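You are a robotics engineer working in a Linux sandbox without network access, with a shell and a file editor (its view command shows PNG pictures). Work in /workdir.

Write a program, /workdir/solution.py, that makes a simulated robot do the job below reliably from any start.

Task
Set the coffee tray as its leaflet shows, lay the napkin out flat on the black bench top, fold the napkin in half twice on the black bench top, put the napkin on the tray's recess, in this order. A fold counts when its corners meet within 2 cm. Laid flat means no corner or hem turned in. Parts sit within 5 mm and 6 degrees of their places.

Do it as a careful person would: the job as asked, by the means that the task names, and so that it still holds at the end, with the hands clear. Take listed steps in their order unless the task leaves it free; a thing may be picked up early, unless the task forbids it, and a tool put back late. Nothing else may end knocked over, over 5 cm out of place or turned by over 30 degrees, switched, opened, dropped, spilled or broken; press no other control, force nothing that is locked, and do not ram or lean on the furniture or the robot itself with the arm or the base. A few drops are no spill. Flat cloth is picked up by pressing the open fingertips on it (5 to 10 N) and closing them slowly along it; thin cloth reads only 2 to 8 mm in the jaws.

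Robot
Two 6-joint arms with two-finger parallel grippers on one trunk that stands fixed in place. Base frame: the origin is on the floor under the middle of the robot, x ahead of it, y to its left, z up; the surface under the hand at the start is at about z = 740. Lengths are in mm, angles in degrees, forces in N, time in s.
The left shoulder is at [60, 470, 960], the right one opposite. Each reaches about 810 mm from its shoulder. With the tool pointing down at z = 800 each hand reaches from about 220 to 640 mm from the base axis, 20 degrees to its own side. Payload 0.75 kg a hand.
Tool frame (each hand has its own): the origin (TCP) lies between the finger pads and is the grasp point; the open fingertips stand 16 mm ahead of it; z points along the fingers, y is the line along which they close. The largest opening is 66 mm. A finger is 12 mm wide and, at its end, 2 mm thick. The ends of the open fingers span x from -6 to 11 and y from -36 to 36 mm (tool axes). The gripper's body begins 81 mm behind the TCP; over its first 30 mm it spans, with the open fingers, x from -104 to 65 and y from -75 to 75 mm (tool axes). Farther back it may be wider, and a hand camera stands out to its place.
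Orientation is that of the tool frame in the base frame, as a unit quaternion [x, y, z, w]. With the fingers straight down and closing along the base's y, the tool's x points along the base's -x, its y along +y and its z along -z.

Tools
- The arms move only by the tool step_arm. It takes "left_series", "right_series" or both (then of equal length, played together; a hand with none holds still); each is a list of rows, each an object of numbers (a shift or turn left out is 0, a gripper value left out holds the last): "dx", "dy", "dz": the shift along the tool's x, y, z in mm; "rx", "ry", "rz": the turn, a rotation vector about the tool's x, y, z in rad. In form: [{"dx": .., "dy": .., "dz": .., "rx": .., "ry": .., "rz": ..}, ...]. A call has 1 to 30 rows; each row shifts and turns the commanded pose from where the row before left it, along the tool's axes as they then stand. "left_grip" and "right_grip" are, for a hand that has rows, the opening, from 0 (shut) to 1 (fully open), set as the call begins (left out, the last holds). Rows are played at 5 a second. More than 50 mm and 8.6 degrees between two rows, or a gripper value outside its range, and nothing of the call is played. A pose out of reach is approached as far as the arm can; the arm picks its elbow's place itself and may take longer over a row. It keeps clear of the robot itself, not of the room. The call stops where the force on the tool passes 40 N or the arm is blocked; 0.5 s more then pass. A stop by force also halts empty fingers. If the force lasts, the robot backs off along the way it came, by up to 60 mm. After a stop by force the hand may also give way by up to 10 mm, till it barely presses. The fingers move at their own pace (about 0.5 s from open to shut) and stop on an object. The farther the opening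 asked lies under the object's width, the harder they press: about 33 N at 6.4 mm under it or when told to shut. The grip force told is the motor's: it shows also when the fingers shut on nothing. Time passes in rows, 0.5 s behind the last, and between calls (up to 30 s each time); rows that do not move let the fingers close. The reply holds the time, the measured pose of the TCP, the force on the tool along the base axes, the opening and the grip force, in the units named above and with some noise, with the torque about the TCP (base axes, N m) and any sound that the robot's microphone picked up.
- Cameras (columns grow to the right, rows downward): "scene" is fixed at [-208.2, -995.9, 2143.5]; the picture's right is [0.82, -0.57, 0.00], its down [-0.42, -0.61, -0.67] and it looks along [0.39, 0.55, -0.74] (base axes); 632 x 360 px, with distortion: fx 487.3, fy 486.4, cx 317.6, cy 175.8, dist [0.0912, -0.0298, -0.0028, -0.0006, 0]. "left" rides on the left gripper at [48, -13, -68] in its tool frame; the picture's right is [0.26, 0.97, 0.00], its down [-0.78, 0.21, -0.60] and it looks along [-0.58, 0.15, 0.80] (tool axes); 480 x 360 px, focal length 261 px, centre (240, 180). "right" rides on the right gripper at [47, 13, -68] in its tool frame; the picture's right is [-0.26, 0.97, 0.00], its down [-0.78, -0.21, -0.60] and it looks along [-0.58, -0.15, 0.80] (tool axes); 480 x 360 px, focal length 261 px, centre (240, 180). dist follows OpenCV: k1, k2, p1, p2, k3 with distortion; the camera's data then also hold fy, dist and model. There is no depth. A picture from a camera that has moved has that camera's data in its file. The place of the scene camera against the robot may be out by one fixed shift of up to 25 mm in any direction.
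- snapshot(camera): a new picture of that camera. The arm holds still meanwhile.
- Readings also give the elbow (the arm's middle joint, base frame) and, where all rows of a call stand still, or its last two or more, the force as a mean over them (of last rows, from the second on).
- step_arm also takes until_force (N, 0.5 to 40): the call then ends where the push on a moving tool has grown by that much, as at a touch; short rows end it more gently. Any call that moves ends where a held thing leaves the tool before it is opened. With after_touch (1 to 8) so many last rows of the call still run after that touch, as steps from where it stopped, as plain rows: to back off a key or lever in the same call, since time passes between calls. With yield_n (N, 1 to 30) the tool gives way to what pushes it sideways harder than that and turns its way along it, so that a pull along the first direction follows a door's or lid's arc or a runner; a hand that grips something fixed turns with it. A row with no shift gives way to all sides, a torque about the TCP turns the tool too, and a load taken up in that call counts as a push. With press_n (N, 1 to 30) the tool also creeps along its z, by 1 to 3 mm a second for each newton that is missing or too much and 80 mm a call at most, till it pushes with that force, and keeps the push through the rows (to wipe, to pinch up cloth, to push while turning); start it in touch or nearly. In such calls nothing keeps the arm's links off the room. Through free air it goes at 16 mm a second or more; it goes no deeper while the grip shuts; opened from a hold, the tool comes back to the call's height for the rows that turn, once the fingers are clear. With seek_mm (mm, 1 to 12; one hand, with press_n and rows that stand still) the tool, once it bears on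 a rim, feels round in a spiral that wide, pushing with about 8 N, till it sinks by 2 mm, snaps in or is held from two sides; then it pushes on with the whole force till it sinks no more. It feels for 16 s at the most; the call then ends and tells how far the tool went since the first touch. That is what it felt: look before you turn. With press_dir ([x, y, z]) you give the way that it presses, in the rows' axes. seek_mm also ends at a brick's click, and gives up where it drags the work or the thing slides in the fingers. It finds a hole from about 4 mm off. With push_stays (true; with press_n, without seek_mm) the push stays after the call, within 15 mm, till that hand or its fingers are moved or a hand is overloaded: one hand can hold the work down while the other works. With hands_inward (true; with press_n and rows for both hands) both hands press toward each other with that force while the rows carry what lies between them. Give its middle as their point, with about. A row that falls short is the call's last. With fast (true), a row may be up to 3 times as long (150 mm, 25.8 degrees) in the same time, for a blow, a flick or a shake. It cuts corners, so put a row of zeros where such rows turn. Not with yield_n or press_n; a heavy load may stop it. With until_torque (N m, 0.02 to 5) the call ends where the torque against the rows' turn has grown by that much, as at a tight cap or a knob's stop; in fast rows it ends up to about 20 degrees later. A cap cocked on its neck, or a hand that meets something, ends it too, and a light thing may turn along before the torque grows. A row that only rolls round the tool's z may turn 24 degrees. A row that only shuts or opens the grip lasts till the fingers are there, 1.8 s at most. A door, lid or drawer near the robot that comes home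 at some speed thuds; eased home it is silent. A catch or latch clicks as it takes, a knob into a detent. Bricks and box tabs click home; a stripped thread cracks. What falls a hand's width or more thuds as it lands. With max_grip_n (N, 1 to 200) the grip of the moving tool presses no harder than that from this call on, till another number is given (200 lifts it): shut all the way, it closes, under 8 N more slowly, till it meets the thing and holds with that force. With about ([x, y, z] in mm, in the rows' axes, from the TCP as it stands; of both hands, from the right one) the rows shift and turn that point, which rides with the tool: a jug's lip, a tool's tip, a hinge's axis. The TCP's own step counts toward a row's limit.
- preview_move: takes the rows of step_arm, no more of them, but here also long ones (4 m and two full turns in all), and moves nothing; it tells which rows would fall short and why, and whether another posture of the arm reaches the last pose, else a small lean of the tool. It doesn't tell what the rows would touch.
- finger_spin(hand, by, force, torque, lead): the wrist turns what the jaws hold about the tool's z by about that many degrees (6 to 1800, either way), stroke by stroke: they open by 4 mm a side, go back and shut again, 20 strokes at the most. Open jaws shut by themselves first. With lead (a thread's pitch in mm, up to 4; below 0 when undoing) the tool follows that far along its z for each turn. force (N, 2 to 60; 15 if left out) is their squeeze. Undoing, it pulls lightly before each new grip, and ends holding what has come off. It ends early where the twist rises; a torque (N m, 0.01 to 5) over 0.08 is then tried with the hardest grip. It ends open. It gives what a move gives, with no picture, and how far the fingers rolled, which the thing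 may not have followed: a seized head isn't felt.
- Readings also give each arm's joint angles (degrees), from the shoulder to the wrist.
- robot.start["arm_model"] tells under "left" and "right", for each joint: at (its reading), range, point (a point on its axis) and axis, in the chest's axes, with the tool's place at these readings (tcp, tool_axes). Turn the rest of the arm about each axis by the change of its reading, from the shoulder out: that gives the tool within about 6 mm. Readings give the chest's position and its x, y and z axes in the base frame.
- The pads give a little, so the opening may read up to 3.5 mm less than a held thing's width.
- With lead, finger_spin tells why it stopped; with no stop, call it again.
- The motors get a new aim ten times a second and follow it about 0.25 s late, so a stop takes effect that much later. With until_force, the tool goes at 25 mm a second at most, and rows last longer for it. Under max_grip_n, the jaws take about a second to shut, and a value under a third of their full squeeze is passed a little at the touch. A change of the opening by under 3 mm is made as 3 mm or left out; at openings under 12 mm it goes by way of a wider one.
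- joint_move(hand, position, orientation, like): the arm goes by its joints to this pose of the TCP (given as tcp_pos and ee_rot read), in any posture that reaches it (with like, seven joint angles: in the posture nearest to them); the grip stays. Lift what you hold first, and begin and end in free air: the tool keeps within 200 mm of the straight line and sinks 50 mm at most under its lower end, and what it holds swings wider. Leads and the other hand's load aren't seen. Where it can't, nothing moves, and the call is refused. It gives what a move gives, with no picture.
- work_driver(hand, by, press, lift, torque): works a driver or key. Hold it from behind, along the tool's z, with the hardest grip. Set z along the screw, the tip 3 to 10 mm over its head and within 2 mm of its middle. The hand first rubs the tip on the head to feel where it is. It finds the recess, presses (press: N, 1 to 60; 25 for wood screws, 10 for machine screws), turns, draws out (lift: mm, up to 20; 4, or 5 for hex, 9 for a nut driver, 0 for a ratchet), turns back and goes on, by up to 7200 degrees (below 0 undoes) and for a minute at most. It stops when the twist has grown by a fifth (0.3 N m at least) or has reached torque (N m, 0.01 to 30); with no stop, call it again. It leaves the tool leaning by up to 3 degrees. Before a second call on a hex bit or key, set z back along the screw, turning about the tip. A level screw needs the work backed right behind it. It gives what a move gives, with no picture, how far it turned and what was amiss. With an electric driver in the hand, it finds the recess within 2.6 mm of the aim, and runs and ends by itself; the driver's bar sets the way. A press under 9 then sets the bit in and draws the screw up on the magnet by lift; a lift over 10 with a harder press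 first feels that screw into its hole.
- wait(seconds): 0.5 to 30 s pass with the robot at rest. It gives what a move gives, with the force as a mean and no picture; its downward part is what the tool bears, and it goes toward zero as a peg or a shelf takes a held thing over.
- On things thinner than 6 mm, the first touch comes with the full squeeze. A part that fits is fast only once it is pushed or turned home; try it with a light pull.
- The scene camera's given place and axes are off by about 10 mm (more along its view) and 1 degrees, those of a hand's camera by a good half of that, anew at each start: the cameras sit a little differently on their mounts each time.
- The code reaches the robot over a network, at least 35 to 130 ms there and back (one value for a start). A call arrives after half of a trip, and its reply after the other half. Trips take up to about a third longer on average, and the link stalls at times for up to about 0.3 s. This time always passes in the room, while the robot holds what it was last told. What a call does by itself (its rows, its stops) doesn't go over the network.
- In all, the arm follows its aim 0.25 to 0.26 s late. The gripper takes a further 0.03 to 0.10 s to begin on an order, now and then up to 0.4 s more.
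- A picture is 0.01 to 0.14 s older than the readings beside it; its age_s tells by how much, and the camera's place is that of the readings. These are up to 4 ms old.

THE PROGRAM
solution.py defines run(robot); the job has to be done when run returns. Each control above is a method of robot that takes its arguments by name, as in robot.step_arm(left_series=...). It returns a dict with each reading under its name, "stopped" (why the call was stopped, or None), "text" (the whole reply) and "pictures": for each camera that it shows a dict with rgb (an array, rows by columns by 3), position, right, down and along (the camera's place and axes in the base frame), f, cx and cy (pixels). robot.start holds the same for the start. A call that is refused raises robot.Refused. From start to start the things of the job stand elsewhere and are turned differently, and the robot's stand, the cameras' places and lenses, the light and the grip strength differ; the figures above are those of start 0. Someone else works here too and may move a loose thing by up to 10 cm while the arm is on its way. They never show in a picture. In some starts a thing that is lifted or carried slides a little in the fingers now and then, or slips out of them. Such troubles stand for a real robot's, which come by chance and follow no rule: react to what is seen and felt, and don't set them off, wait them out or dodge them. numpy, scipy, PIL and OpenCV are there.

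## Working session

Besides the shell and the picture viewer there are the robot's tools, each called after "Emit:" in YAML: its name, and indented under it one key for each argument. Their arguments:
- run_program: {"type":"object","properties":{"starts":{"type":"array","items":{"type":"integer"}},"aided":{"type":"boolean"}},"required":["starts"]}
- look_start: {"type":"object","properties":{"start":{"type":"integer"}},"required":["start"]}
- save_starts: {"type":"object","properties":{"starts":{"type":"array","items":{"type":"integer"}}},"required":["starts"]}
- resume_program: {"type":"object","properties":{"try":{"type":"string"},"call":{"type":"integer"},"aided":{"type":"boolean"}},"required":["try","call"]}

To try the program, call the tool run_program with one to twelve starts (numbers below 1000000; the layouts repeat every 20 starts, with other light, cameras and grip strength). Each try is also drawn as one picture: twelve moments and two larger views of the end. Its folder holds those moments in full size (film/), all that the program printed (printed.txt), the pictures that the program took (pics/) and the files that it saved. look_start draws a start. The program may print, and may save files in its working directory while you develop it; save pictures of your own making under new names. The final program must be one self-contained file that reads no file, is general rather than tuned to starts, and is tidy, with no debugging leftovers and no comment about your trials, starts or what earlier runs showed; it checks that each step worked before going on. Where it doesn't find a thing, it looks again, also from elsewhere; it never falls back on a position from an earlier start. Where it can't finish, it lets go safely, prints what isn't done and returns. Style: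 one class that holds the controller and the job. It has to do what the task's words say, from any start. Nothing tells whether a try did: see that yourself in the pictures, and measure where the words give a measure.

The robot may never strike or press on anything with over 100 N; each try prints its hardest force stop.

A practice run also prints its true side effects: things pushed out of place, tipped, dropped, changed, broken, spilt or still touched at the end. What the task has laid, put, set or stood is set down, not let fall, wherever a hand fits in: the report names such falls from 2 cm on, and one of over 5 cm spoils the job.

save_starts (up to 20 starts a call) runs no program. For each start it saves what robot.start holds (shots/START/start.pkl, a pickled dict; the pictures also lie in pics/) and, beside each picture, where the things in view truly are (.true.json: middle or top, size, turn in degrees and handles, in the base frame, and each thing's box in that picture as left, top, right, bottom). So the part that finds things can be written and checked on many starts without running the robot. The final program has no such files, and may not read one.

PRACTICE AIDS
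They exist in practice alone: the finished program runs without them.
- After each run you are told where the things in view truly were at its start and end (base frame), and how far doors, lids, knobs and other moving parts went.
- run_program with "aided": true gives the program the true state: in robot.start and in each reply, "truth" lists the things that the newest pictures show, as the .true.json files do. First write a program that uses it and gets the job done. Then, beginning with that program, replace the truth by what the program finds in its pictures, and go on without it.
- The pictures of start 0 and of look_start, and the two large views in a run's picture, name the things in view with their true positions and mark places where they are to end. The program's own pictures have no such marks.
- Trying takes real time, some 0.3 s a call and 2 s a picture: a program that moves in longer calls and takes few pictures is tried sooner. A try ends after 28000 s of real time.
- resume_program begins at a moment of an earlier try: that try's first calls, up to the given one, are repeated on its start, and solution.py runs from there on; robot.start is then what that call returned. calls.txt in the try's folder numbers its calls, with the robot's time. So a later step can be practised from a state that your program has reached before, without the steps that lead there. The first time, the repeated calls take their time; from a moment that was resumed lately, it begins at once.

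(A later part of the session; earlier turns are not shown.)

```bash
cd /workdir; for s in 60 61 62 63 64 65 66 67 68 69 70 71; do echo "== $s $(stat -c %y runs/117_start$s/log.txt | cut -c12-19)"; grep -hE " (CHECKPOINT set|CHECKPOINT flat|SHAPE|present|LAYERS|RESULT|OFF|MISHAP|SEEK|LOOK|LOST|STOPPED|REFUSED|CRASH)" runs/117_start$s/log.txt | cut -c1-150; done
```

```text
== 60 19:37:23
 115.9 #53 !! OFF glass [ 30.9 -57.6   0.1] y t0
1278.1 #705 CHECKPOINT flat705 call 705
1278.1 #705 present [-37. -53.   0.] -6 0.96 [[195.0, 107.0], [181.0, 336.0]]
1349.0 #741 SHAPE [151. 312.] [14. 15.  7.  7.] fill 0.947 turn -1 true [13, 20, 290, 293, 303, 280]
1518.3 #831 CHECKPOINT flat831 call 831
1518.3 #831 present [-29. -32.   0.] -9 0.97 [[193.0, 83.0], [169.0, 317.0]]
1591.6 #869 SHAPE [151. 304.] [ 6.  5. 13.  3.] fill 0.962 turn -2 true [2, 2, 296, 296, 298, 294]
1647.7 #899 OFF [-33. 306.] 0
1647.7 #899 SHAPE [155. 150.] [ 4.  7.  5. 10.] fill 0.969 turn -1 true [2, 7, 20, 25, 25, 20]
1683.8 #920 LAYERS 2.70 3.10 true [2, 3, 12, 13, 14, 12]
1716.6 #935 OFF [14.  9.] 1
1734.4 #948 OFF [6. 1.] -6
1734.4 #948 SHAPE [147. 141.] [ 5.  3.  9. 43.] fill 0.837 turn 5 true [2, 4, 15, 17, 17, 15]
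2323.6 #1246 RESULT 9 0 [256, 277, 278, 287, 402, 375]
== 61 19:42:37
1176.5 #611 CHECKPOINT flat611 call 611
1232.3 #637 SHAPE [149. 306.] [ 3.  3. 10.  4.] fill 0.944 turn 0 true [22, 24, 282, 293, 294, 281]
1292.9 #669 OFF [-33. 307.] 2
1292.9 #669 SHAPE [152. 148.] [8. 4. 5. 6.] fill 0.950 turn -2 true [4, 10, 19, 20, 12, 21]
1345.4 #701 LAYERS 3.10 3.10 true [3, 4, 15, 16, 5, 18]
1376.0 #713 OFF [14. -3.] -1
1396.4 #728 OFF [12. -4.] -1
1414.3 #740 OFF [11. -4.] -1
1432.1 #752 OFF [ 9. -5.] -1
1452.6 #766 OFF [ 8. -6.] -2
1452.6 #766 SHAPE [116. 155.] [20. 11.  7. 64.] fill 0.659 turn 1 true [2, 12, 12, 14, 13, 13]
1469.7 #775 !! OFF glass [-6.5 -0.7  0. ] y t0
1469.7 #775 !! OFF dish [-6.5  1.1  0. ] y t0
1469.7 #775 !! OFF candle [-7.5  1.1  0. ] y t0
1469.7 #775 !! OFF pumpkin [-8.5 -0.1  0. ] y0 t0
1469.7 #775 !! OFF pot [-9.7 -0.7  0. ] y t0
1469.7 #775 !! OFF lid [-9.7 -0.7  0. ] y t0
1469.7 #775 !! OFF jug [-7.7 -0.9  0. ] y2 t0
1469.7 #775 !! OFF saucer [-7.7 -0.1  0. ] y t0
1469.7 #775 !! OFF cup [-7.   0.4  0. ] y2 t0
1566.0 #819 !! OFF glass [-6.5 -0.7  0. ] y t0
1566.0 #819 !! OFF dish [-6.5  1.1  0. ] y t0
1566.0 #819 !! OFF candle [-7.5  1.1  0. ] y t0
1566.0 #819 !! OFF pumpkin [-8.5 -0.1  0. ] y0 t0
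1566.0 #819 !! OFF pot [-9.7 -0.7  0. ] y t0
1566.0 #819 !! OFF lid [-9.7 -0.7  0. ] y t0
1566.0 #819 !! OFF jug [-7.7 -0.9  0. ] y2 t0
1566.0 #819 !! OFF saucer [-7.7 -0.1  0. ] y t0
1566.0 #819 !! OFF cup [-7.   0.4  0. ] y2 t0
1637.5 #852 !! OFF glass [-6.5 -0.7  0. ] y t0
1637.5 #852 !! OFF dish [-6.5  1.1  0. ] y t0
1637.5 #852 !! OFF candle [-7.5  1.1  0. ] y t0
1637.5 #852 !! OFF pumpkin [-8.5 -0.1  0. ] y0 t0
1637.5 #852 !! OFF pot [-9.7 -0.7  0. ] y t0
1637.5 #852 !! OFF lid [-9.7 -0.7  0. ] y t0
1637.5 #852 !! OFF jug [-7.7 -0.9  0. ] y2 t0
1637.5 #852 !! OFF saucer [-7.7 -0.1  0. ] y t0
1637.5 #852 !! OFF cup [-7.   0.4  0. ] y2 t0
1836.8 #958 CHECKPOINT flat958 call 958
1836.8 #958 !! OFF glass [-6.5 -0.7  0. ] y t0
1836.8 #958 !! OFF dish [-6.5  1.1  0. ] y t0
1836.8 #958 !! OFF candle [-7.5  1.1  0. ] y t0
1836.8 #958 !! OFF pumpkin [-8.5 -0.1  0. ] y0 t0
1836.8 #958 !! OFF pot [-9.7 -0.7  0. ] y t0
1836.8 #958 !! OFF lid [-9.7 -0.7  0. ] y t0
1836.8 #958 !! OFF jug [-7.7 -0.9  0. ] y2 t0
1836.8 #958 !! OFF saucer [-7.7 -0.1  0. ] y t0
1836.8 #958 !! OFF cup [-7.   0.4  0. ] y2 t0
1836.8 #958 present [-47.  11.   0.] -4 0.97 [[201.0, 40.0], [198.0, 274.0]]
1910.7 #995 SHAPE [144. 310.] [18. 22.  5. 14.] fill 0.913 turn 1 true [29, 42, 274, 283, 306, 253]
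1973.2 #1028 OFF [-37. 299.] 4
1973.2 #1028 SHAPE [159. 154.] [26. 12.  4.  4.] fill 0.877 turn -4 true [12, 34, 34, 36, 30, 26]
2266.0 #1172 STOPPED stopped in row 1 (left hand): the held thing left the tool; the commanded pose is now the measured one []
2311.1 #1195 RESULT 9 0 [229, 249, 253, 257, 375, 31]
== 62 19:05:24
 659.3 #350 STOPPED stopped in row 4 (left hand): the held thing left the tool; the commanded pose is now the measured one []
 989.9 #528 CHECKPOINT flat528 call 528
1040.0 #552 SHAPE [153. 305.] [4. 5. 8. 7.] fill 0.948 turn -1 true [12, 14, 290, 296, 301, 285]
1117.6 #597 OFF [-34. 302.] 2
1117.6 #597 SHAPE [155. 150.] [4. 6. 5. 8.] fill 0.951 turn -3 true [3, 9, 14, 14, 12, 9]
1168.6 #629 LAYERS 2.80 2.80 true [3, 9, 10, 11, 7, 10]
1200.9 #644 OFF [ 3. 78.] -3
1219.9 #657 OFF [ 1. -2.] -1
1219.9 #657 SHAPE [147. 145.] [16.  2.  4.  5.] fill 0.629 turn 1 true [2, 5, 10, 13, 12, 7]
1223.1 #658 RESULT 9 3 [2, 5, 10, 13, 12, 7]
== 63 19:36:27
 331.1 #173 !! OFF jug [-83.2   4.4  -0.1] y4 t0
 592.6 #317 STOPPED stopped in row 4 (right hand): the held thing left the tool; the commanded pose is now the measured one []
 802.1 #421 CHECKPOINT flat421 call 421
 858.2 #448 SHAPE [149. 296.] [ 3.  5.  9. 19.] fill 0.916 turn 2 true [10, 174, 188, 287, 191, 284]
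 926.3 #482 OFF [-36. 339.] 7
 926.3 #482 SHAPE [152. 214.] [ 4. 10. 57. 42.] fill 0.816 turn -7 true [5, 10, 192, 192, 194, 13]
2147.1 #1164 CHECKPOINT flat1164 call 1164
2207.0 #1194 SHAPE [159. 308.] [15.  4. 15. 11.] fill 0.910 turn -5 true [18, 34, 284, 288, 270, 302]
2274.0 #1231 OFF [-27. 296.] 3
2274.0 #1231 SHAPE [156. 153.] [11. 12.  4.  3.] fill 0.921 turn -3 true [11, 16, 33, 37, 11, 28]
2312.6 #1253 LAYERS short 1.50 true [11, 17, 33, 37, 12, 29]
2328.2 #1260 RESULT 9 0 [11, 17, 36, 39, 11, 30]
== 64 18:51:12
 645.7 #338 CHECKPOINT flat338 call 338
 645.7 #338 present [ -1. -33.   0.] -9 0.99 [[165.0, 84.0], [141.0, 318.0]]
 723.5 #376 SHAPE [150. 298.] [4. 4. 6. 4.] fill 0.971 turn 0 true [2, 8, 293, 293, 294, 292]
 788.2 #411 OFF [-35. 303.] 0
 788.2 #411 SHAPE [154. 154.] [8. 7. 4. 4.] fill 0.957 turn 0 true [2, 7, 8, 10, 5, 12]
 846.6 #448 LAYERS 2.70 3.10 true [3, 9, 13, 15, 14, 14]
 876.2 #460 OFF [20.  5.] -2
 891.8 #471 OFF [ 2. -1.] -1
 891.8 #471 SHAPE [133. 150.] [6. 5. 9. 8.] fill 0.913 turn 1 true [1, 6, 6, 6, 5, 6]
 895.3 #472 RESULT 9 3 [1, 6, 6, 6, 5, 6]
== 65 19:34:26
 726.8 #388 CHECKPOINT flat388 call 388
 780.8 #413 SHAPE [149. 309.] [4. 9. 7. 9.] fill 0.924 turn 4 true [15, 16, 291, 291, 305, 277]
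 839.8 #443 OFF [-41. 302.] 4
 839.8 #443 SHAPE [154. 153.] [ 8.  6.  5. 19.] fill 0.912 turn -4 true [17, 18, 18, 21, 6, 13]
 872.5 #460 LAYERS short 2.20 true [16, 18, 21, 22, 2, 10]
1069.2 #559 CHECKPOINT flat559 call 559
1125.1 #584 SHAPE [158. 306.] [11. 14. 10.  2.] fill 0.911 turn -2 true [15, 27, 290, 293, 285, 299]
1189.6 #618 OFF [-32. 304.] 2
1189.6 #618 SHAPE [157. 151.] [ 6. 11.  5.  6.] fill 0.926 turn -2 true [14, 16, 16, 31, 18, 28]
1240.3 #649 LAYERS short 2.20 true [13, 13, 16, 33, 20, 24]
1824.0 #961 CHECKPOINT flat961 call 961
1877.1 #985 SHAPE [149. 308.] [11. 17.  2.  6.] fill 0.957 turn 0 true [12, 20, 291, 292, 301, 283]
1937.7 #1016 OFF [-36. 301.] 1
1937.7 #1016 SHAPE [156. 150.] [ 9.  5.  3. 16.] fill 0.944 turn -1 true [10, 10, 20, 22, 27, 5]
1985.9 #1044 LAYERS short 2.27 true [11, 13, 16, 19, 28, 6]
2224.1 #1160 CHECKPOINT flat1160 call 1160
2228.4 #1161 RESULT 9 1 [286, 288, 292, 293, 418, 401]
== 66 19:35:10
 162.3 #77 !! OFF dish [5.1 0.5 0. ] y t0
 254.6 #132 STOPPED stopped in row 9 (right hand): the held thing left the tool; the commanded pose is now the measured one []
 254.6 #132 LOST {'left': 66.0, 'right': 0.0} stopped in row 9 (right hand): the held thing left the tool; the commanded pose is now the measured one
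 434.1 #241 !! OFF saucer [-36.8  43.2   0. ] y t0
 858.3 #469 CHECKPOINT flat469 call 469
 910.5 #494 SHAPE [151. 303.] [ 3. 12.  3.  3.] fill 0.963 turn -2 true [8, 12, 286, 286, 288, 284]
 991.9 #542 OFF [-35. 306.] 1
 991.9 #542 SHAPE [156. 152.] [3. 9. 3. 4.] fill 0.938 turn -2 true [9, 9, 10, 19, 16, 12]
1052.4 #578 LAYERS 2.90 2.90 true [9, 9, 10, 10, 13, 13]
1082.2 #590 OFF [13. -3.] -7
1096.6 #601 OFF [12. -3.] -7
1113.6 #613 OFF [11. -4.] -7
1113.6 #613 SHAPE [128. 155.] [21.  8.  7. 53.] fill 0.706 turn 6 true [8, 11, 14, 17, 14, 18]
1130.3 #622 !! OFF dish [-4.5 -1.9  0. ] y t0
1130.3 #622 !! OFF jug [-4.7 -2.9  0. ] y-1 t0
1314.2 #720 !! OFF dish [-4.5 -1.9  0. ] y t0
1314.2 #720 !! OFF jug [-4.7 -2.9  0. ] y-1 t0
1449.7 #798 !! OFF dish [-4.5 -1.9  0. ] y t0
1449.7 #798 !! OFF jug [-4.7 -2.9  0. ] y-1 t0
1462.8 #806 STOPPED stopped in row 4 (left hand): the held thing left the tool; the commanded pose is now the measured one []
1640.2 #899 CHECKPOINT flat899 call 899
1640.2 #899 !! OFF dish [-4.5 -1.9  0. ] y t0
1640.2 #899 !! OFF jug [-4.7 -2.9  0. ] y-1 t0
1640.2 #899 present [-23.   0.   0.] -7 0.99 [[183.0, 49.0], [167.0, 287.0]]
1711.7 #936 SHAPE [152. 303.] [3. 4. 3. 2.] fill 0.970 turn 0 true [5, 27, 280, 293, 293, 280]
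1777.2 #972 OFF [-37. 305.] 6
1777.2 #972 SHAPE [158. 157.] [10.  2.  4. 12.] fill 0.900 turn -7 true [3, 9, 30, 32, 10, 32]
1814.1 #993 LAYERS 2.50 3.00 true [5, 7, 21, 29, 8, 24]
1847.8 #1008 OFF [12.  5.] -6
1847.8 #1008 SHAPE [140. 154.] [13.  9.  9. 47.] fill 0.789 turn 5 true [2, 8, 27, 29, 9, 28]
2202.7 #1196 RESULT 9 0 [272, 276, 283, 285, 389, 400]
== 67 19:35:12
 878.0 #463 CHECKPOINT flat463 call 463
 933.8 #490 SHAPE [149. 309.] [ 5. 13.  5.  3.] fill 0.954 turn -1 true [11, 26, 293, 294, 304, 283]
 994.5 #521 OFF [-31. 302.] 7
 994.5 #521 SHAPE [152. 151.] [9. 6. 4. 9.] fill 0.925 turn -7 true [11, 15, 26, 27, 22, 10]
1043.0 #550 LAYERS short 2.00 true [8, 16, 25, 25, 21, 9]
1208.4 #634 CHECKPOINT flat634 call 634
1259.6 #658 SHAPE [162. 307.] [14. 15.  6. 17.] fill 0.895 turn 2 true [22, 33, 290, 292, 302, 282]
1324.2 #692 OFF [-36. 302.] 1
1324.2 #692 SHAPE [166. 147.] [10.  2.  4. 14.] fill 0.917 turn -1 true [12, 17, 20, 30, 34, 10]
1712.4 #898 CHECKPOINT flat898 call 898
1768.5 #924 SHAPE [150. 307.] [12. 12.  4.  6.] fill 0.943 turn -1 true [14, 31, 290, 291, 302, 280]
1833.3 #958 OFF [-28. 300.] 0
1833.3 #958 SHAPE [154. 149.] [12.  7.  1. 19.] fill 0.905 turn 0 true [7, 8, 29, 35, 35, 10]
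1883.5 #988 LAYERS short 2.30 true [9, 12, 27, 32, 39, 7]
2007.6 #1051 STOPPED stopped in row 6 (left hand): the held thing left the tool; the commanded pose is now the measured one []
2174.3 #1141 RESULT 9 0 [200, 283, 294, 295, 387, 366]
== 68 19:38:37
 178.2 #81 !! OFF dish [29.   9.4 -0. ] y t0
 660.6 #352 CHECKPOINT flat352 call 352
 712.3 #376 SHAPE [150. 304.] [ 6. 10.  2.  2.] fill 0.965 turn 0 true [7, 7, 293, 293, 299, 287]
 775.3 #410 OFF [-31. 302.] 2
 775.3 #410 SHAPE [157. 149.] [6. 5. 3. 3.] fill 0.941 turn -2 true [6, 10, 11, 12, 9, 10]
 830.5 #445 LAYERS 2.60 2.90 true [9, 12, 12, 14, 15, 5]
 861.8 #458 OFF [16. -3.] -10
 877.9 #470 OFF [-15.  -0.] -20
 892.9 #481 OFF [-21.  -3.] -24
 907.7 #492 OFF [-26.  -6.] -26
 924.2 #504 OFF [-4.  8.] -1
 924.2 #504 SHAPE [124. 148.] [ 8.  4.  6. 20.] fill 0.883 turn 1 true [2, 4, 30, 31, 4, 32]
2055.6 #1094 CHECKPOINT flat1094 call 1094
2055.6 #1094 present [-83. -23.   0.] 0 0.98 [[228.0, 75.0], [242.0, 308.0]]
2128.5 #1132 SHAPE [153. 312.] [13. 23. 12.  9.] fill 0.921 turn 1 true [23, 50, 269, 291, 307, 255]
2192.3 #1167 OFF [-23. 292.] 9
2192.3 #1167 SHAPE [157. 164.] [14. 20. 10. 20.] fill 0.881 turn -9 true [23, 35, 35, 50, 42, 39]
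2201.3 #1172 RESULT 9 0 [23, 35, 35, 50, 42, 39]
== 69 18:59:51
 855.3 #444 CHECKPOINT flat444 call 444
 912.5 #471 SHAPE [151. 298.] [10.  6.  6.  3.] fill 0.953 turn -1 true [9, 20, 290, 292, 290, 292]
 971.2 #501 OFF [-43. 306.] 2
 971.2 #501 SHAPE [153. 148.] [9. 6. 4. 4.] fill 0.956 turn -2 true [10, 17, 18, 18, 8, 17]
1008.5 #522 LAYERS 2.60 2.90 true [5, 11, 16, 17, 7, 14]
1038.5 #534 OFF [10.  4.] -7
1055.3 #546 OFF [-22.   2.] -15
1072.9 #558 OFF [-6.  0.] 1
1072.9 #558 SHAPE [133. 154.] [ 8. 14.  9. 32.] fill 0.823 turn -1 true [8, 9, 14, 19, 10, 9]
1076.6 #559 RESULT 9 3 [8, 9, 14, 19, 10, 9]
== 70 19:35:29
 508.4 #276 STOPPED stopped in row 6 (left hand): the held thing left the tool; the commanded pose is now the measured one []
 882.8 #479 CHECKPOINT flat479 call 479
 882.8 #479 present [-87. -18.   0.] 0 0.96 [[234.0, 72.0], [244.0, 302.0]]
 954.1 #517 SHAPE [149. 309.] [ 2.  9. 28. 17.] fill 0.922 turn -2 true [10, 48, 268, 297, 306, 259]
2200.4 #1201 RESULT 9 0 [269, 272, 292, 294, 413, 382]
== 71 18:52:29
 678.3 #342 CHECKPOINT flat342 call 342
 732.2 #367 SHAPE [149. 303.] [ 8. 18.  5.  8.] fill 0.938 turn -1 true [9, 10, 293, 294, 301, 285]
 791.0 #397 OFF [-40. 302.] 2
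 791.0 #397 SHAPE [159. 152.] [10. 17.  4.  5.] fill 0.909 turn -2 true [10, 13, 16, 18, 3, 13]
 846.1 #431 LAYERS 2.60 2.90 true [11, 13, 17, 18, 11, 10]
 877.0 #444 OFF [13. -1.] -6
 891.1 #454 OFF [-20.  -4.] -12
 909.6 #467 OFF [-5.  2.] 0
 909.6 #467 SHAPE [134. 152.] [ 6. 11.  7. 26.] fill 0.851 turn 0 true [7, 8, 17, 17, 13, 3]
 913.1 #468 RESULT 9 3 [7, 8, 17, 17, 13, 3]
```

```bash
cd /workdir; for s in 60 61 63 65 66 67 68 70; do echo "== $s"; grep -hE " (faults|COMB|CHECKPOINT flat|CHECKPOINT set|TRUTH survey|kite|LAY |caught)" runs/117_start$s/log.txt | awk '/TRUTH survey/{printf " s%s",$5; next} /faults/{next} /COMB/{printf " C%s",$4; next} /kite/{printf "\n  %d K",$1; next} /LAY/{printf " %s%s",substr($4,1,1),$5; next} /caught/{ if ($3=="caught") printf " c%s",$4; next} /flat/{printf " FLAT"; next} {printf "%d set",$1}'; echo; done
```

```text
== 60
 s0.21
  492 K c1.7 s328 s0.43 t224 s0.83 s0.85 s0.93 C1 s0.68 s0.78 s0.84 s0.92 C2 s0.81 s0.87 s0.97 s0.97 s0.98 s0.98
  917 K c0.0 c1.7 s332 s0.41 t254 s0.92 s0.96 s0.97 C2 s0.75 s0.94 s0.94 s0.98 C2 s0.78 s0.94 s0.96 FLAT s0.98 s0.50
  1354 K c1.4 s355 s0.48 t246 s0.91 s0.97 s0.97 FLAT s0.97 s0.01 s0.16
  1751 K c0.7 s352 s0.50 s0.28
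  1885 K c1.7 s298 s0.29 s0.26
  1996 K c1.4 s278 s0.18 t214 s0.64
  2144 K c1.4 s332 s0.46 t261 s0.87 s0.87 s0.94
== 61
 s0.21
  462 K c0.0 c1.6 s270 s0.24 t245 s0.47
  619 K
  634 K
  650 K s0.23
  706 K c1.9 s342 s0.39 t221 s0.72
  846 K c0.3 s352 s0.46 t259 s0.86 s0.91 s0.91 C3 s0.70 s0.88 s0.93 s0.94 C1 s0.73 s0.87 s0.96 FLAT s0.02 s0.11
  1469 K
  1488 K s0.13
  1566 K s0.14
  1637 K
  1655 K c1.6 s228 s0.24 t241 s0.92 s0.97 FLAT s0.97 s0.24
  1980 K c1.9 s325 s0.26 t233 s0.55
  2122 K c1.6 s343 s0.36 s343 s0.39 t334 s0.36
== 63
 s0.22
  480 K c1.8 s304 s0.47 s0.27
  620 K c0.0 c1.8 s309 s0.67 t275 s0.93 s0.95 FLAT s0.30
  932 K c1.5 s311 s0.29 t250 s0.84 s0.87 s0.85 C3 s0.72 s0.85 s0.89 s0.85 C3 s0.70 s0.85 s0.89 s0.86 s0.87 s0.89
  1355 K c1.5 s335 s0.49 t240 s0.78 s0.81 s0.78 C1 s0.70 s0.82 s0.81 s0.80 C3 s0.66 s0.82 s0.84 s0.83 s0.84 s0.81
  1799 K c1.8 s318 s0.44 s0.28
  1979 K c1.8 s300 s0.70 t231 s0.90 s0.95 FLAT s0.24
== 65
 s0.22
  530 K c1.7 s315 s0.29 t265 s0.91 s0.95 s0.96 FLAT s0.24
  884 K c0.0 c1.2 s322 s0.63 t256 s0.95 s0.96 FLAT s0.25
  1253 K c1.7 s171 s0.17 t209 s0.84 s0.90 s0.91 C3 s0.78 s0.89 s0.91 s0.87 C3 s0.72 s0.89 s0.89 s0.90 s0.91 s0.93
  1669 K c1.7 s341 s0.46 t250 s0.92 s0.98 FLAT s0.25
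  1997 K c1.7 s167 s0.17 s325 s0.20 t254 s0.93 s0.98 FLAT
== 66
 s0.18
  542 K c1.8 s333 s0.29 t241 s0.65
  677 K c8.2 s334 s0.43 t262 s0.92 s0.98 s0.98 FLAT s0.03 s0.16
  1130 K c0.7 s340 s0.42 t279 s0.92 s0.90 s0.92 C1 s0.78 s0.86 s0.92 s0.94 s0.93 s0.93
  1449 K
  1465 K c1.9 s332 s0.45 t255 s0.92 s0.99 FLAT s0.99 s0.04 s0.17
  1864 K c1.6 s343 s0.42 t244 s0.46
  1993 K
  2014 K c0.4 s328 s0.40 t242 s0.93 s0.98 s0.98
== 67
 s0.22
  487 K c1.6 s339 s0.44 t236 s0.47
  626 K c1.6 s341 s0.43 t228 s0.81 s0.83 s0.93 C1 s0.83 s0.88 s0.97 FLAT s0.23
  1055 K c1.2 s296 s0.35 t251 s0.92 s0.97 FLAT s0.25
  1330 K c1.6 s334 s0.44 t250 s0.92 s0.95 s0.97 s0.96 s0.97 s0.97
  1567 K c0.4 s340 s0.50 t252 s0.96 FLAT s0.23
  1895 K c0.4 s187 s0.17 s333 s0.24 t269 s0.75 s0.75 s0.79
== 68
 s0.19
  505 K c1.6 s337 s0.51 t244 s0.89 s0.98 FLAT s0.04 s0.11
  941 K
  957 K
  971 K c1.3 s314 s0.43 t249 s0.87 s0.88 s0.90 C1 s0.65
  1173 K c1.3 s336 s0.45 t246 s0.48
  1308 K c1.9 s338 s0.25 t207 s0.35
  1464 K c1.9 s316 s0.46 t223 s0.83 s0.81 s0.85 C1 s0.64
  1683 K c1.3 s340 s0.47 t234 s0.85 s0.90 s0.87 C1 s0.73 s0.88 s0.92 s0.85 C2 s0.76 s0.91 s0.95 s0.93 s0.98 FLAT s0.97 s0.26
== 70
 s0.18
  494 K
  511 K c1.5 s281 s0.41 t261 s0.87 s0.91 s0.92 C1 s0.74 s0.83 s0.84 s0.91 C2 s0.77 s0.86 s0.93 s0.96 FLAT s0.96 s0.47
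  960 K
  976 K c1.3 s312 s0.41 t216 s0.78 s0.79 s0.82 C3 s0.73 s0.87 s0.87 s0.85 C3 s0.72 s0.85 s0.87 s0.86 s0.85 s0.91
  1389 K c1.8 s334 s0.53 t245 s0.84 s0.87 s0.88 C0 s0.72 s0.88 s0.89 s0.91 C3 s0.69 s0.89 s0.92 s0.92 s0.94 s0.95
  1820 K c1.8 s338 s0.50 t244 s0.78 s0.81 s0.84 C0 s0.64
  2017 K c1.8 s338 s0.47 t212 s0.84 s0.89 s0.93
```

```bash
cd /workdir; cat dev/m.py; python3 - <<'E'
import glob,cv2,re,numpy as np
rows=[]
for s,ns in ((60,(935,948)),(61,(713,728,766)),(62,(644,657)),(64,(460,471)),(66,(590,613,1008)),(68,(458,470,504)),(69,(534,546,558)),(71,(444,454,467))):
    for n in ns:
        fs=[f for f in glob.glob(f'runs/117_start{s}/pics/*_right.png') if 0<=n-int(f.split('/')[-1].split('_')[0])+1<=1]
        im=cv2.imread(fs[0]) if fs else np.zeros((360,480,3),np.uint8)
        im=cv2.resize(im,None,fx=.8,fy=.8,interpolation=cv2.INTER_AREA); cv2.putText(im,f'{s} #{n}',(4,16),0,.6,(0,255,0),2); rows.append(im)
while len(rows)%5: rows.append(0*rows[0])
cv2.imwrite('/tmp/m.png',np.vstack([np.hstack(rows[i:i+5]) for i in range(0,len(rows),5)]))
E
for s in 60 61 66 68 69 71 64 62; do echo == $s; awk '/LAYERS [0-9]/{p=1} p&&/TRUTH (over|laying|down|folded)|OFF \[|over |steer|end down/{print} /CHECKPOINT c[0-9]/{p=0}' runs/117_start$s/log.txt | cut -c1-140 | head -14; done
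```

```text
"m.py cols scale RUN pattern : montage of the maps and peeks of a run"
import sys,glob,re,cv2,numpy as np
cols,scale,run,pat=int(sys.argv[1]),float(sys.argv[2]),sys.argv[3],sys.argv[4]
F=[f for d in sorted(glob.glob('/workdir/runs/%s*'%run)) for f in sorted(glob.glob(d+'/map_*')+glob.glob(d+'/peek_*')+glob.glob(d+'/air_*'),key=lambda m:int(re.search(r'_(\d+)_',m.split('/')[-1])[1])) if re.search(pat,f.split('/')[-1])]
ims=[]
for f in F:
    im=cv2.imread(f); im=(im[0:450,40:520] if im.shape[1]<600 else im[0:450,0:480] if im[:,100].mean()>im[:,560].mean() else im[0:450,220:700]) if 'map_' in f else im; c=np.zeros((450 if any('map_' in g for g in F) else 360,480,3),np.uint8)
    if im.shape[1]>480: im=im[:,76:556]
    c[:im.shape[0],:im.shape[1]]=im; c=cv2.resize(c,None,fx=scale,fy=scale,interpolation=cv2.INTER_AREA); cv2.putText(c,f.split('start')[1][:-4].replace('/map','').replace('/peek',''),(2,c.shape[0]-4),0,.4,(0,255,255)); ims.append(c)
ims+=[0*ims[0]]*(-len(ims)%cols)
cv2.imwrite('/tmp/m.png',np.vstack([np.hstack(ims[k:k+cols]) for k in range(0,len(ims),cols)]))
== 60
1692.9 #922 over 0.0 2.7 [ 183. -176.]
1692.9 #922 TRUTH over [[203, -165, 178], [204, -163, 180], [210, -155, 168], [209, -156, 166]] 0.11 920.0
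1696.9 #923 TRUTH laying [[202, -59, 51], [204, -58, 53], [209, -47, 41], [207, -48, 39]] 0.21 793.0
1703.7 #928 end down 3.1 [ 0.4  0.1 -0.3]
1703.7 #928 TRUTH down [[195, -54, 39], [200, -49, 39], [204, -42, 27], [202, -43, 26]] 0.21 779.0
1716.6 #935 TRUTH folded [[199, -36, 24], [201, -37, 23], [205, -31, 11], [202, -32, 9]] 0.22 779.0
1716.6 #935 OFF [14.  9.] 1
1726.1 #942 steer right 0 0 [1.4 2.6 0.8] [-2.6, -3.7, 7.0]
1734.4 #948 TRUTH folded [[187, -40, 23], [191, -41, 23], [197, -34, 11], [196, -35, 10]] 0.23 773.0
1734.4 #948 OFF [6. 1.] -6
== 61
1354.7 #703 over 0.0 2.8 [ 171. -173.]
1354.7 #703 TRUTH over [[199, -163, 166], [200, -159, 168], [203, -160, 168], [204, -169, 154]] 0.11 908.0
1358.7 #704 TRUTH laying [[200, -61, 46], [202, -58, 48], [205, -58, 47], [206, -67, 33]] 0.15 791.0
1361.6 #706 end down 3.4 [-0.  -0.6  1.1]
1361.6 #706 TRUTH down [[200, -51, 34], [202, -48, 36], [204, -48, 35], [205, -57, 22]] 0.14 796.0
1376.0 #713 TRUTH folded [[202, -50, 24], [201, -43, 16], [202, -41, 14], [203, -55, 14]] 0.15 787.0
1376.0 #713 OFF [14. -3.] -1
1396.4 #728 TRUTH folded [[200, -50, 24], [199, -43, 16], [200, -41, 15], [201, -55, 14]] 0.15 787.0
1396.4 #728 OFF [12. -4.] -1
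1414.3 #740 TRUTH folded [[199, -50, 24], [198, -43, 16], [199, -41, 15], [200, -55, 14]] 0.15 787.0
1414.3 #740 OFF [11. -4.] -1
1432.1 #752 TRUTH folded [[197, -51, 24], [196, -44, 16], [197, -42, 15], [198, -56, 14]] 0.16 787.0
1432.1 #752 OFF [ 9. -5.] -1
1452.6 #766 TRUTH folded [[196, -51, 25], [194, -44, 16], [195, -42, 15], [197, -56, 14]] 0.16 787.0
== 66
1061.6 #580 over 0.0 2.9 [ 177. -174.]
1061.6 #580 TRUTH over [[202, -159, 166], [197, -167, 160], [190, -158, 159], [195, -153, 165]] 0.12 906.0
1065.6 #581 TRUTH laying [[204, -53, 46], [199, -62, 40], [191, -55, 42], [196, -51, 48]] 0.17 788.0
1068.4 #583 end down 2.9 [-0.8  0.3 -0. ]
1068.4 #583 TRUTH down [[204, -47, 34], [199, -56, 29], [192, -49, 31], [197, -44, 36]] 0.17 788.0
1082.2 #590 TRUTH folded [[200, -38, 9], [196, -50, 15], [186, -38, 9], [191, -33, 13]] 0.18 781.0
1082.2 #590 OFF [13. -3.] -7
1096.6 #601 TRUTH folded [[199, -38, 9], [195, -50, 15], [185, -39, 9], [190, -33, 13]] 0.18 781.0
1096.6 #601 OFF [12. -3.] -7
1113.6 #613 TRUTH folded [[198, -39, 9], [194, -51, 15], [184, -39, 9], [189, -34, 13]] 0.18 781.0
1113.6 #613 OFF [11. -4.] -7
1823.2 #995 over 0.0 2.9 [ 172. -177.]
1823.2 #995 TRUTH over [[190, -161, 173], [190, -158, 177], [197, -158, 176], [174, -172, 167]] 0.1 918.0
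1827.4 #996 TRUTH laying [[189, -51, 40], [189, -48, 45], [197, -49, 43], [173, -62, 33]] 0.2 786.0
== 68
 839.8 #447 over 0.0 2.6 [ 179. -175.]
 839.8 #447 TRUTH over [[205, -159, 159], [202, -160, 168], [211, -163, 173], [199, -164, 171]] 0.11 913.0
 843.8 #448 TRUTH laying [[209, -61, 38], [204, -57, 44], [213, -59, 48], [201, -62, 47]] 0.19 788.0
 848.0 #451 end down 2.9 [-0.1  0.3  0.1]
 848.0 #451 TRUTH down [[201, -47, 20], [201, -49, 31], [210, -51, 37], [198, -53, 35]] 0.19 780.0
 861.8 #458 TRUTH folded [[200, -39, 9], [196, -37, 10], [204, -35, 10], [194, -40, 17]] 0.2 780.0
 861.8 #458 OFF [16. -3.] -10
 877.9 #470 TRUTH folded [[155, -30, 9], [150, -30, 9], [156, -27, 11], [138, -33, 23]] 0.2 779.0
 877.9 #470 OFF [-15.  -0.] -20
 892.9 #481 TRUTH folded [[143, -31, 9], [139, -31, 9], [143, -28, 13], [123, -35, 25]] 0.2 780.0
 892.9 #481 OFF [-21.  -3.] -24
 907.7 #492 TRUTH folded [[135, -33, 9], [130, -33, 10], [134, -30, 13], [113, -38, 25]] 0.2 780.0
 907.7 #492 OFF [-26.  -6.] -26
 915.4 #498 steer right 0 0 [-0.  -1.1 -0.4] [-2.0, -3.6, 7.3]
== 69
1017.8 #524 over 0.0 2.6 [ 178. -173.]
1017.8 #524 TRUTH over [[196, -155, 172], [192, -164, 176], [195, -159, 176], [200, -172, 167]] 0.11 916.0
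1022.3 #525 TRUTH laying [[196, -50, 42], [192, -60, 45], [195, -55, 47], [200, -66, 35]] 0.2 787.0
1025.1 #527 end down 2.9 [0.2 0.3 0.7]
1025.1 #527 TRUTH down [[195, -43, 31], [191, -53, 36], [193, -50, 38], [199, -55, 25]] 0.2 786.0
1038.5 #534 TRUTH folded [[191, -30, 9], [191, -40, 15], [192, -34, 10], [196, -45, 11]] 0.21 782.0
1038.5 #534 OFF [10.  4.] -7
1055.3 #546 TRUTH folded [[152, -26, 9], [151, -36, 16], [154, -31, 10], [159, -41, 10]] 0.21 780.0
1055.3 #546 OFF [-22.   2.] -15
1064.1 #552 steer right 0 0 [-1.8 -1.6  0.6] [-3.3, -4.5, 6.4]
1072.9 #558 TRUTH folded [[185, -41, 9], [186, -54, 15], [190, -50, 9], [192, -59, 10]] 0.21 775.0
1072.9 #558 OFF [-6.  0.] 1
== 71
 855.3 #433 over 0.0 2.9 [ 173. -175.]
 855.3 #433 TRUTH over [[198, -160, 166], [185, -158, 176], [200, -162, 172], [188, -162, 168]] 0.11 916.0
 859.4 #434 TRUTH laying [[200, -48, 35], [189, -52, 49], [204, -55, 45], [192, -55, 41]] 0.2 789.0
 863.6 #437 end down 2.9 [-0.1  0.9 -0.5]
 863.6 #437 TRUTH down [[198, -40, 22], [187, -44, 37], [203, -47, 34], [190, -47, 30]] 0.2 779.0
 877.0 #444 TRUTH folded [[194, -30, 9], [188, -32, 18], [201, -35, 9], [187, -34, 10]] 0.21 777.0
 877.0 #444 OFF [13. -1.] -6
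 891.1 #454 TRUTH folded [[155, -28, 9], [148, -31, 15], [163, -32, 9], [148, -32, 10]] 0.22 775.0
 891.1 #454 OFF [-20.  -4.] -12
 900.7 #461 steer right 0 0 [ 0.4  0.1 -1. ] [-4.0, -4.3, 5.6]
 909.6 #467 TRUTH folded [[186, -33, 9], [180, -36, 13], [196, -41, 9], [180, -37, 10]] 0.22 775.0
 909.6 #467 OFF [-5.  2.] 0
== 64
 855.8 #450 over 0.0 3.1 [ 177. -175.]
 855.8 #450 TRUTH over [[206, -161, 169], [204, -168, 167], [204, -165, 177], [201, -164, 179]] 0.11 919.0
 860.1 #451 TRUTH laying [[205, -54, 39], [205, -64, 39], [205, -61, 50], [202, -60, 52]] 0.2 792.0
 862.9 #453 end down 3.1 [0.6 0.2 0.5]
 862.9 #453 TRUTH down [[200, -41, 22], [202, -52, 26], [203, -52, 38], [200, -51, 39]] 0.21 782.0
 876.2 #460 TRUTH folded [[207, -36, 9], [206, -43, 10], [207, -37, 14], [204, -38, 14]] 0.23 779.0
 876.2 #460 OFF [20.  5.] -2
 883.3 #465 steer right 0 0 [0.5 0.5 0.7] [5.1, 6.0, 8.7]
 891.8 #471 TRUTH folded [[196, -44, 9], [194, -50, 10], [195, -45, 14], [195, -46, 15]] 0.22 774.0
 891.8 #471 OFF [ 2. -1.] -1
== 62
1177.1 #631 over 65.0 2.8 [ 176. -110.]
1177.1 #631 TRUTH over [[199, -90, 169], [190, -91, 166], [196, -97, 173], [198, -88, 171]] 0.12 913.0
1181.1 #632 TRUTH laying [[201, 11, 46], [192, 12, 43], [198, 3, 47], [200, 12, 48]] 0.24 788.0
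1187.8 #637 end down 2.8 [0.7 1.2 1. ]
1187.8 #637 TRUTH down [[201, 20, 42], [192, 21, 39], [198, 12, 44], [200, 22, 44]] 0.25 784.0
1200.9 #644 TRUTH folded [[201, 30, 5], [195, 26, 1], [200, 27, 19], [201, 30, 6]] 0.26 767.0
1200.9 #644 OFF [ 3. 78.] -3
1210.3 #651 steer right 0 0 [-2.8 -2.9 -2.4] [-4.0, -3.7, 7.8]
1219.9 #657 TRUTH folded [[204, -43, 10], [199, -42, 9], [202, -52, 17], [205, -44, 11]] 0.26 762.0
1219.9 #657 OFF [ 1. -2.] -1
```

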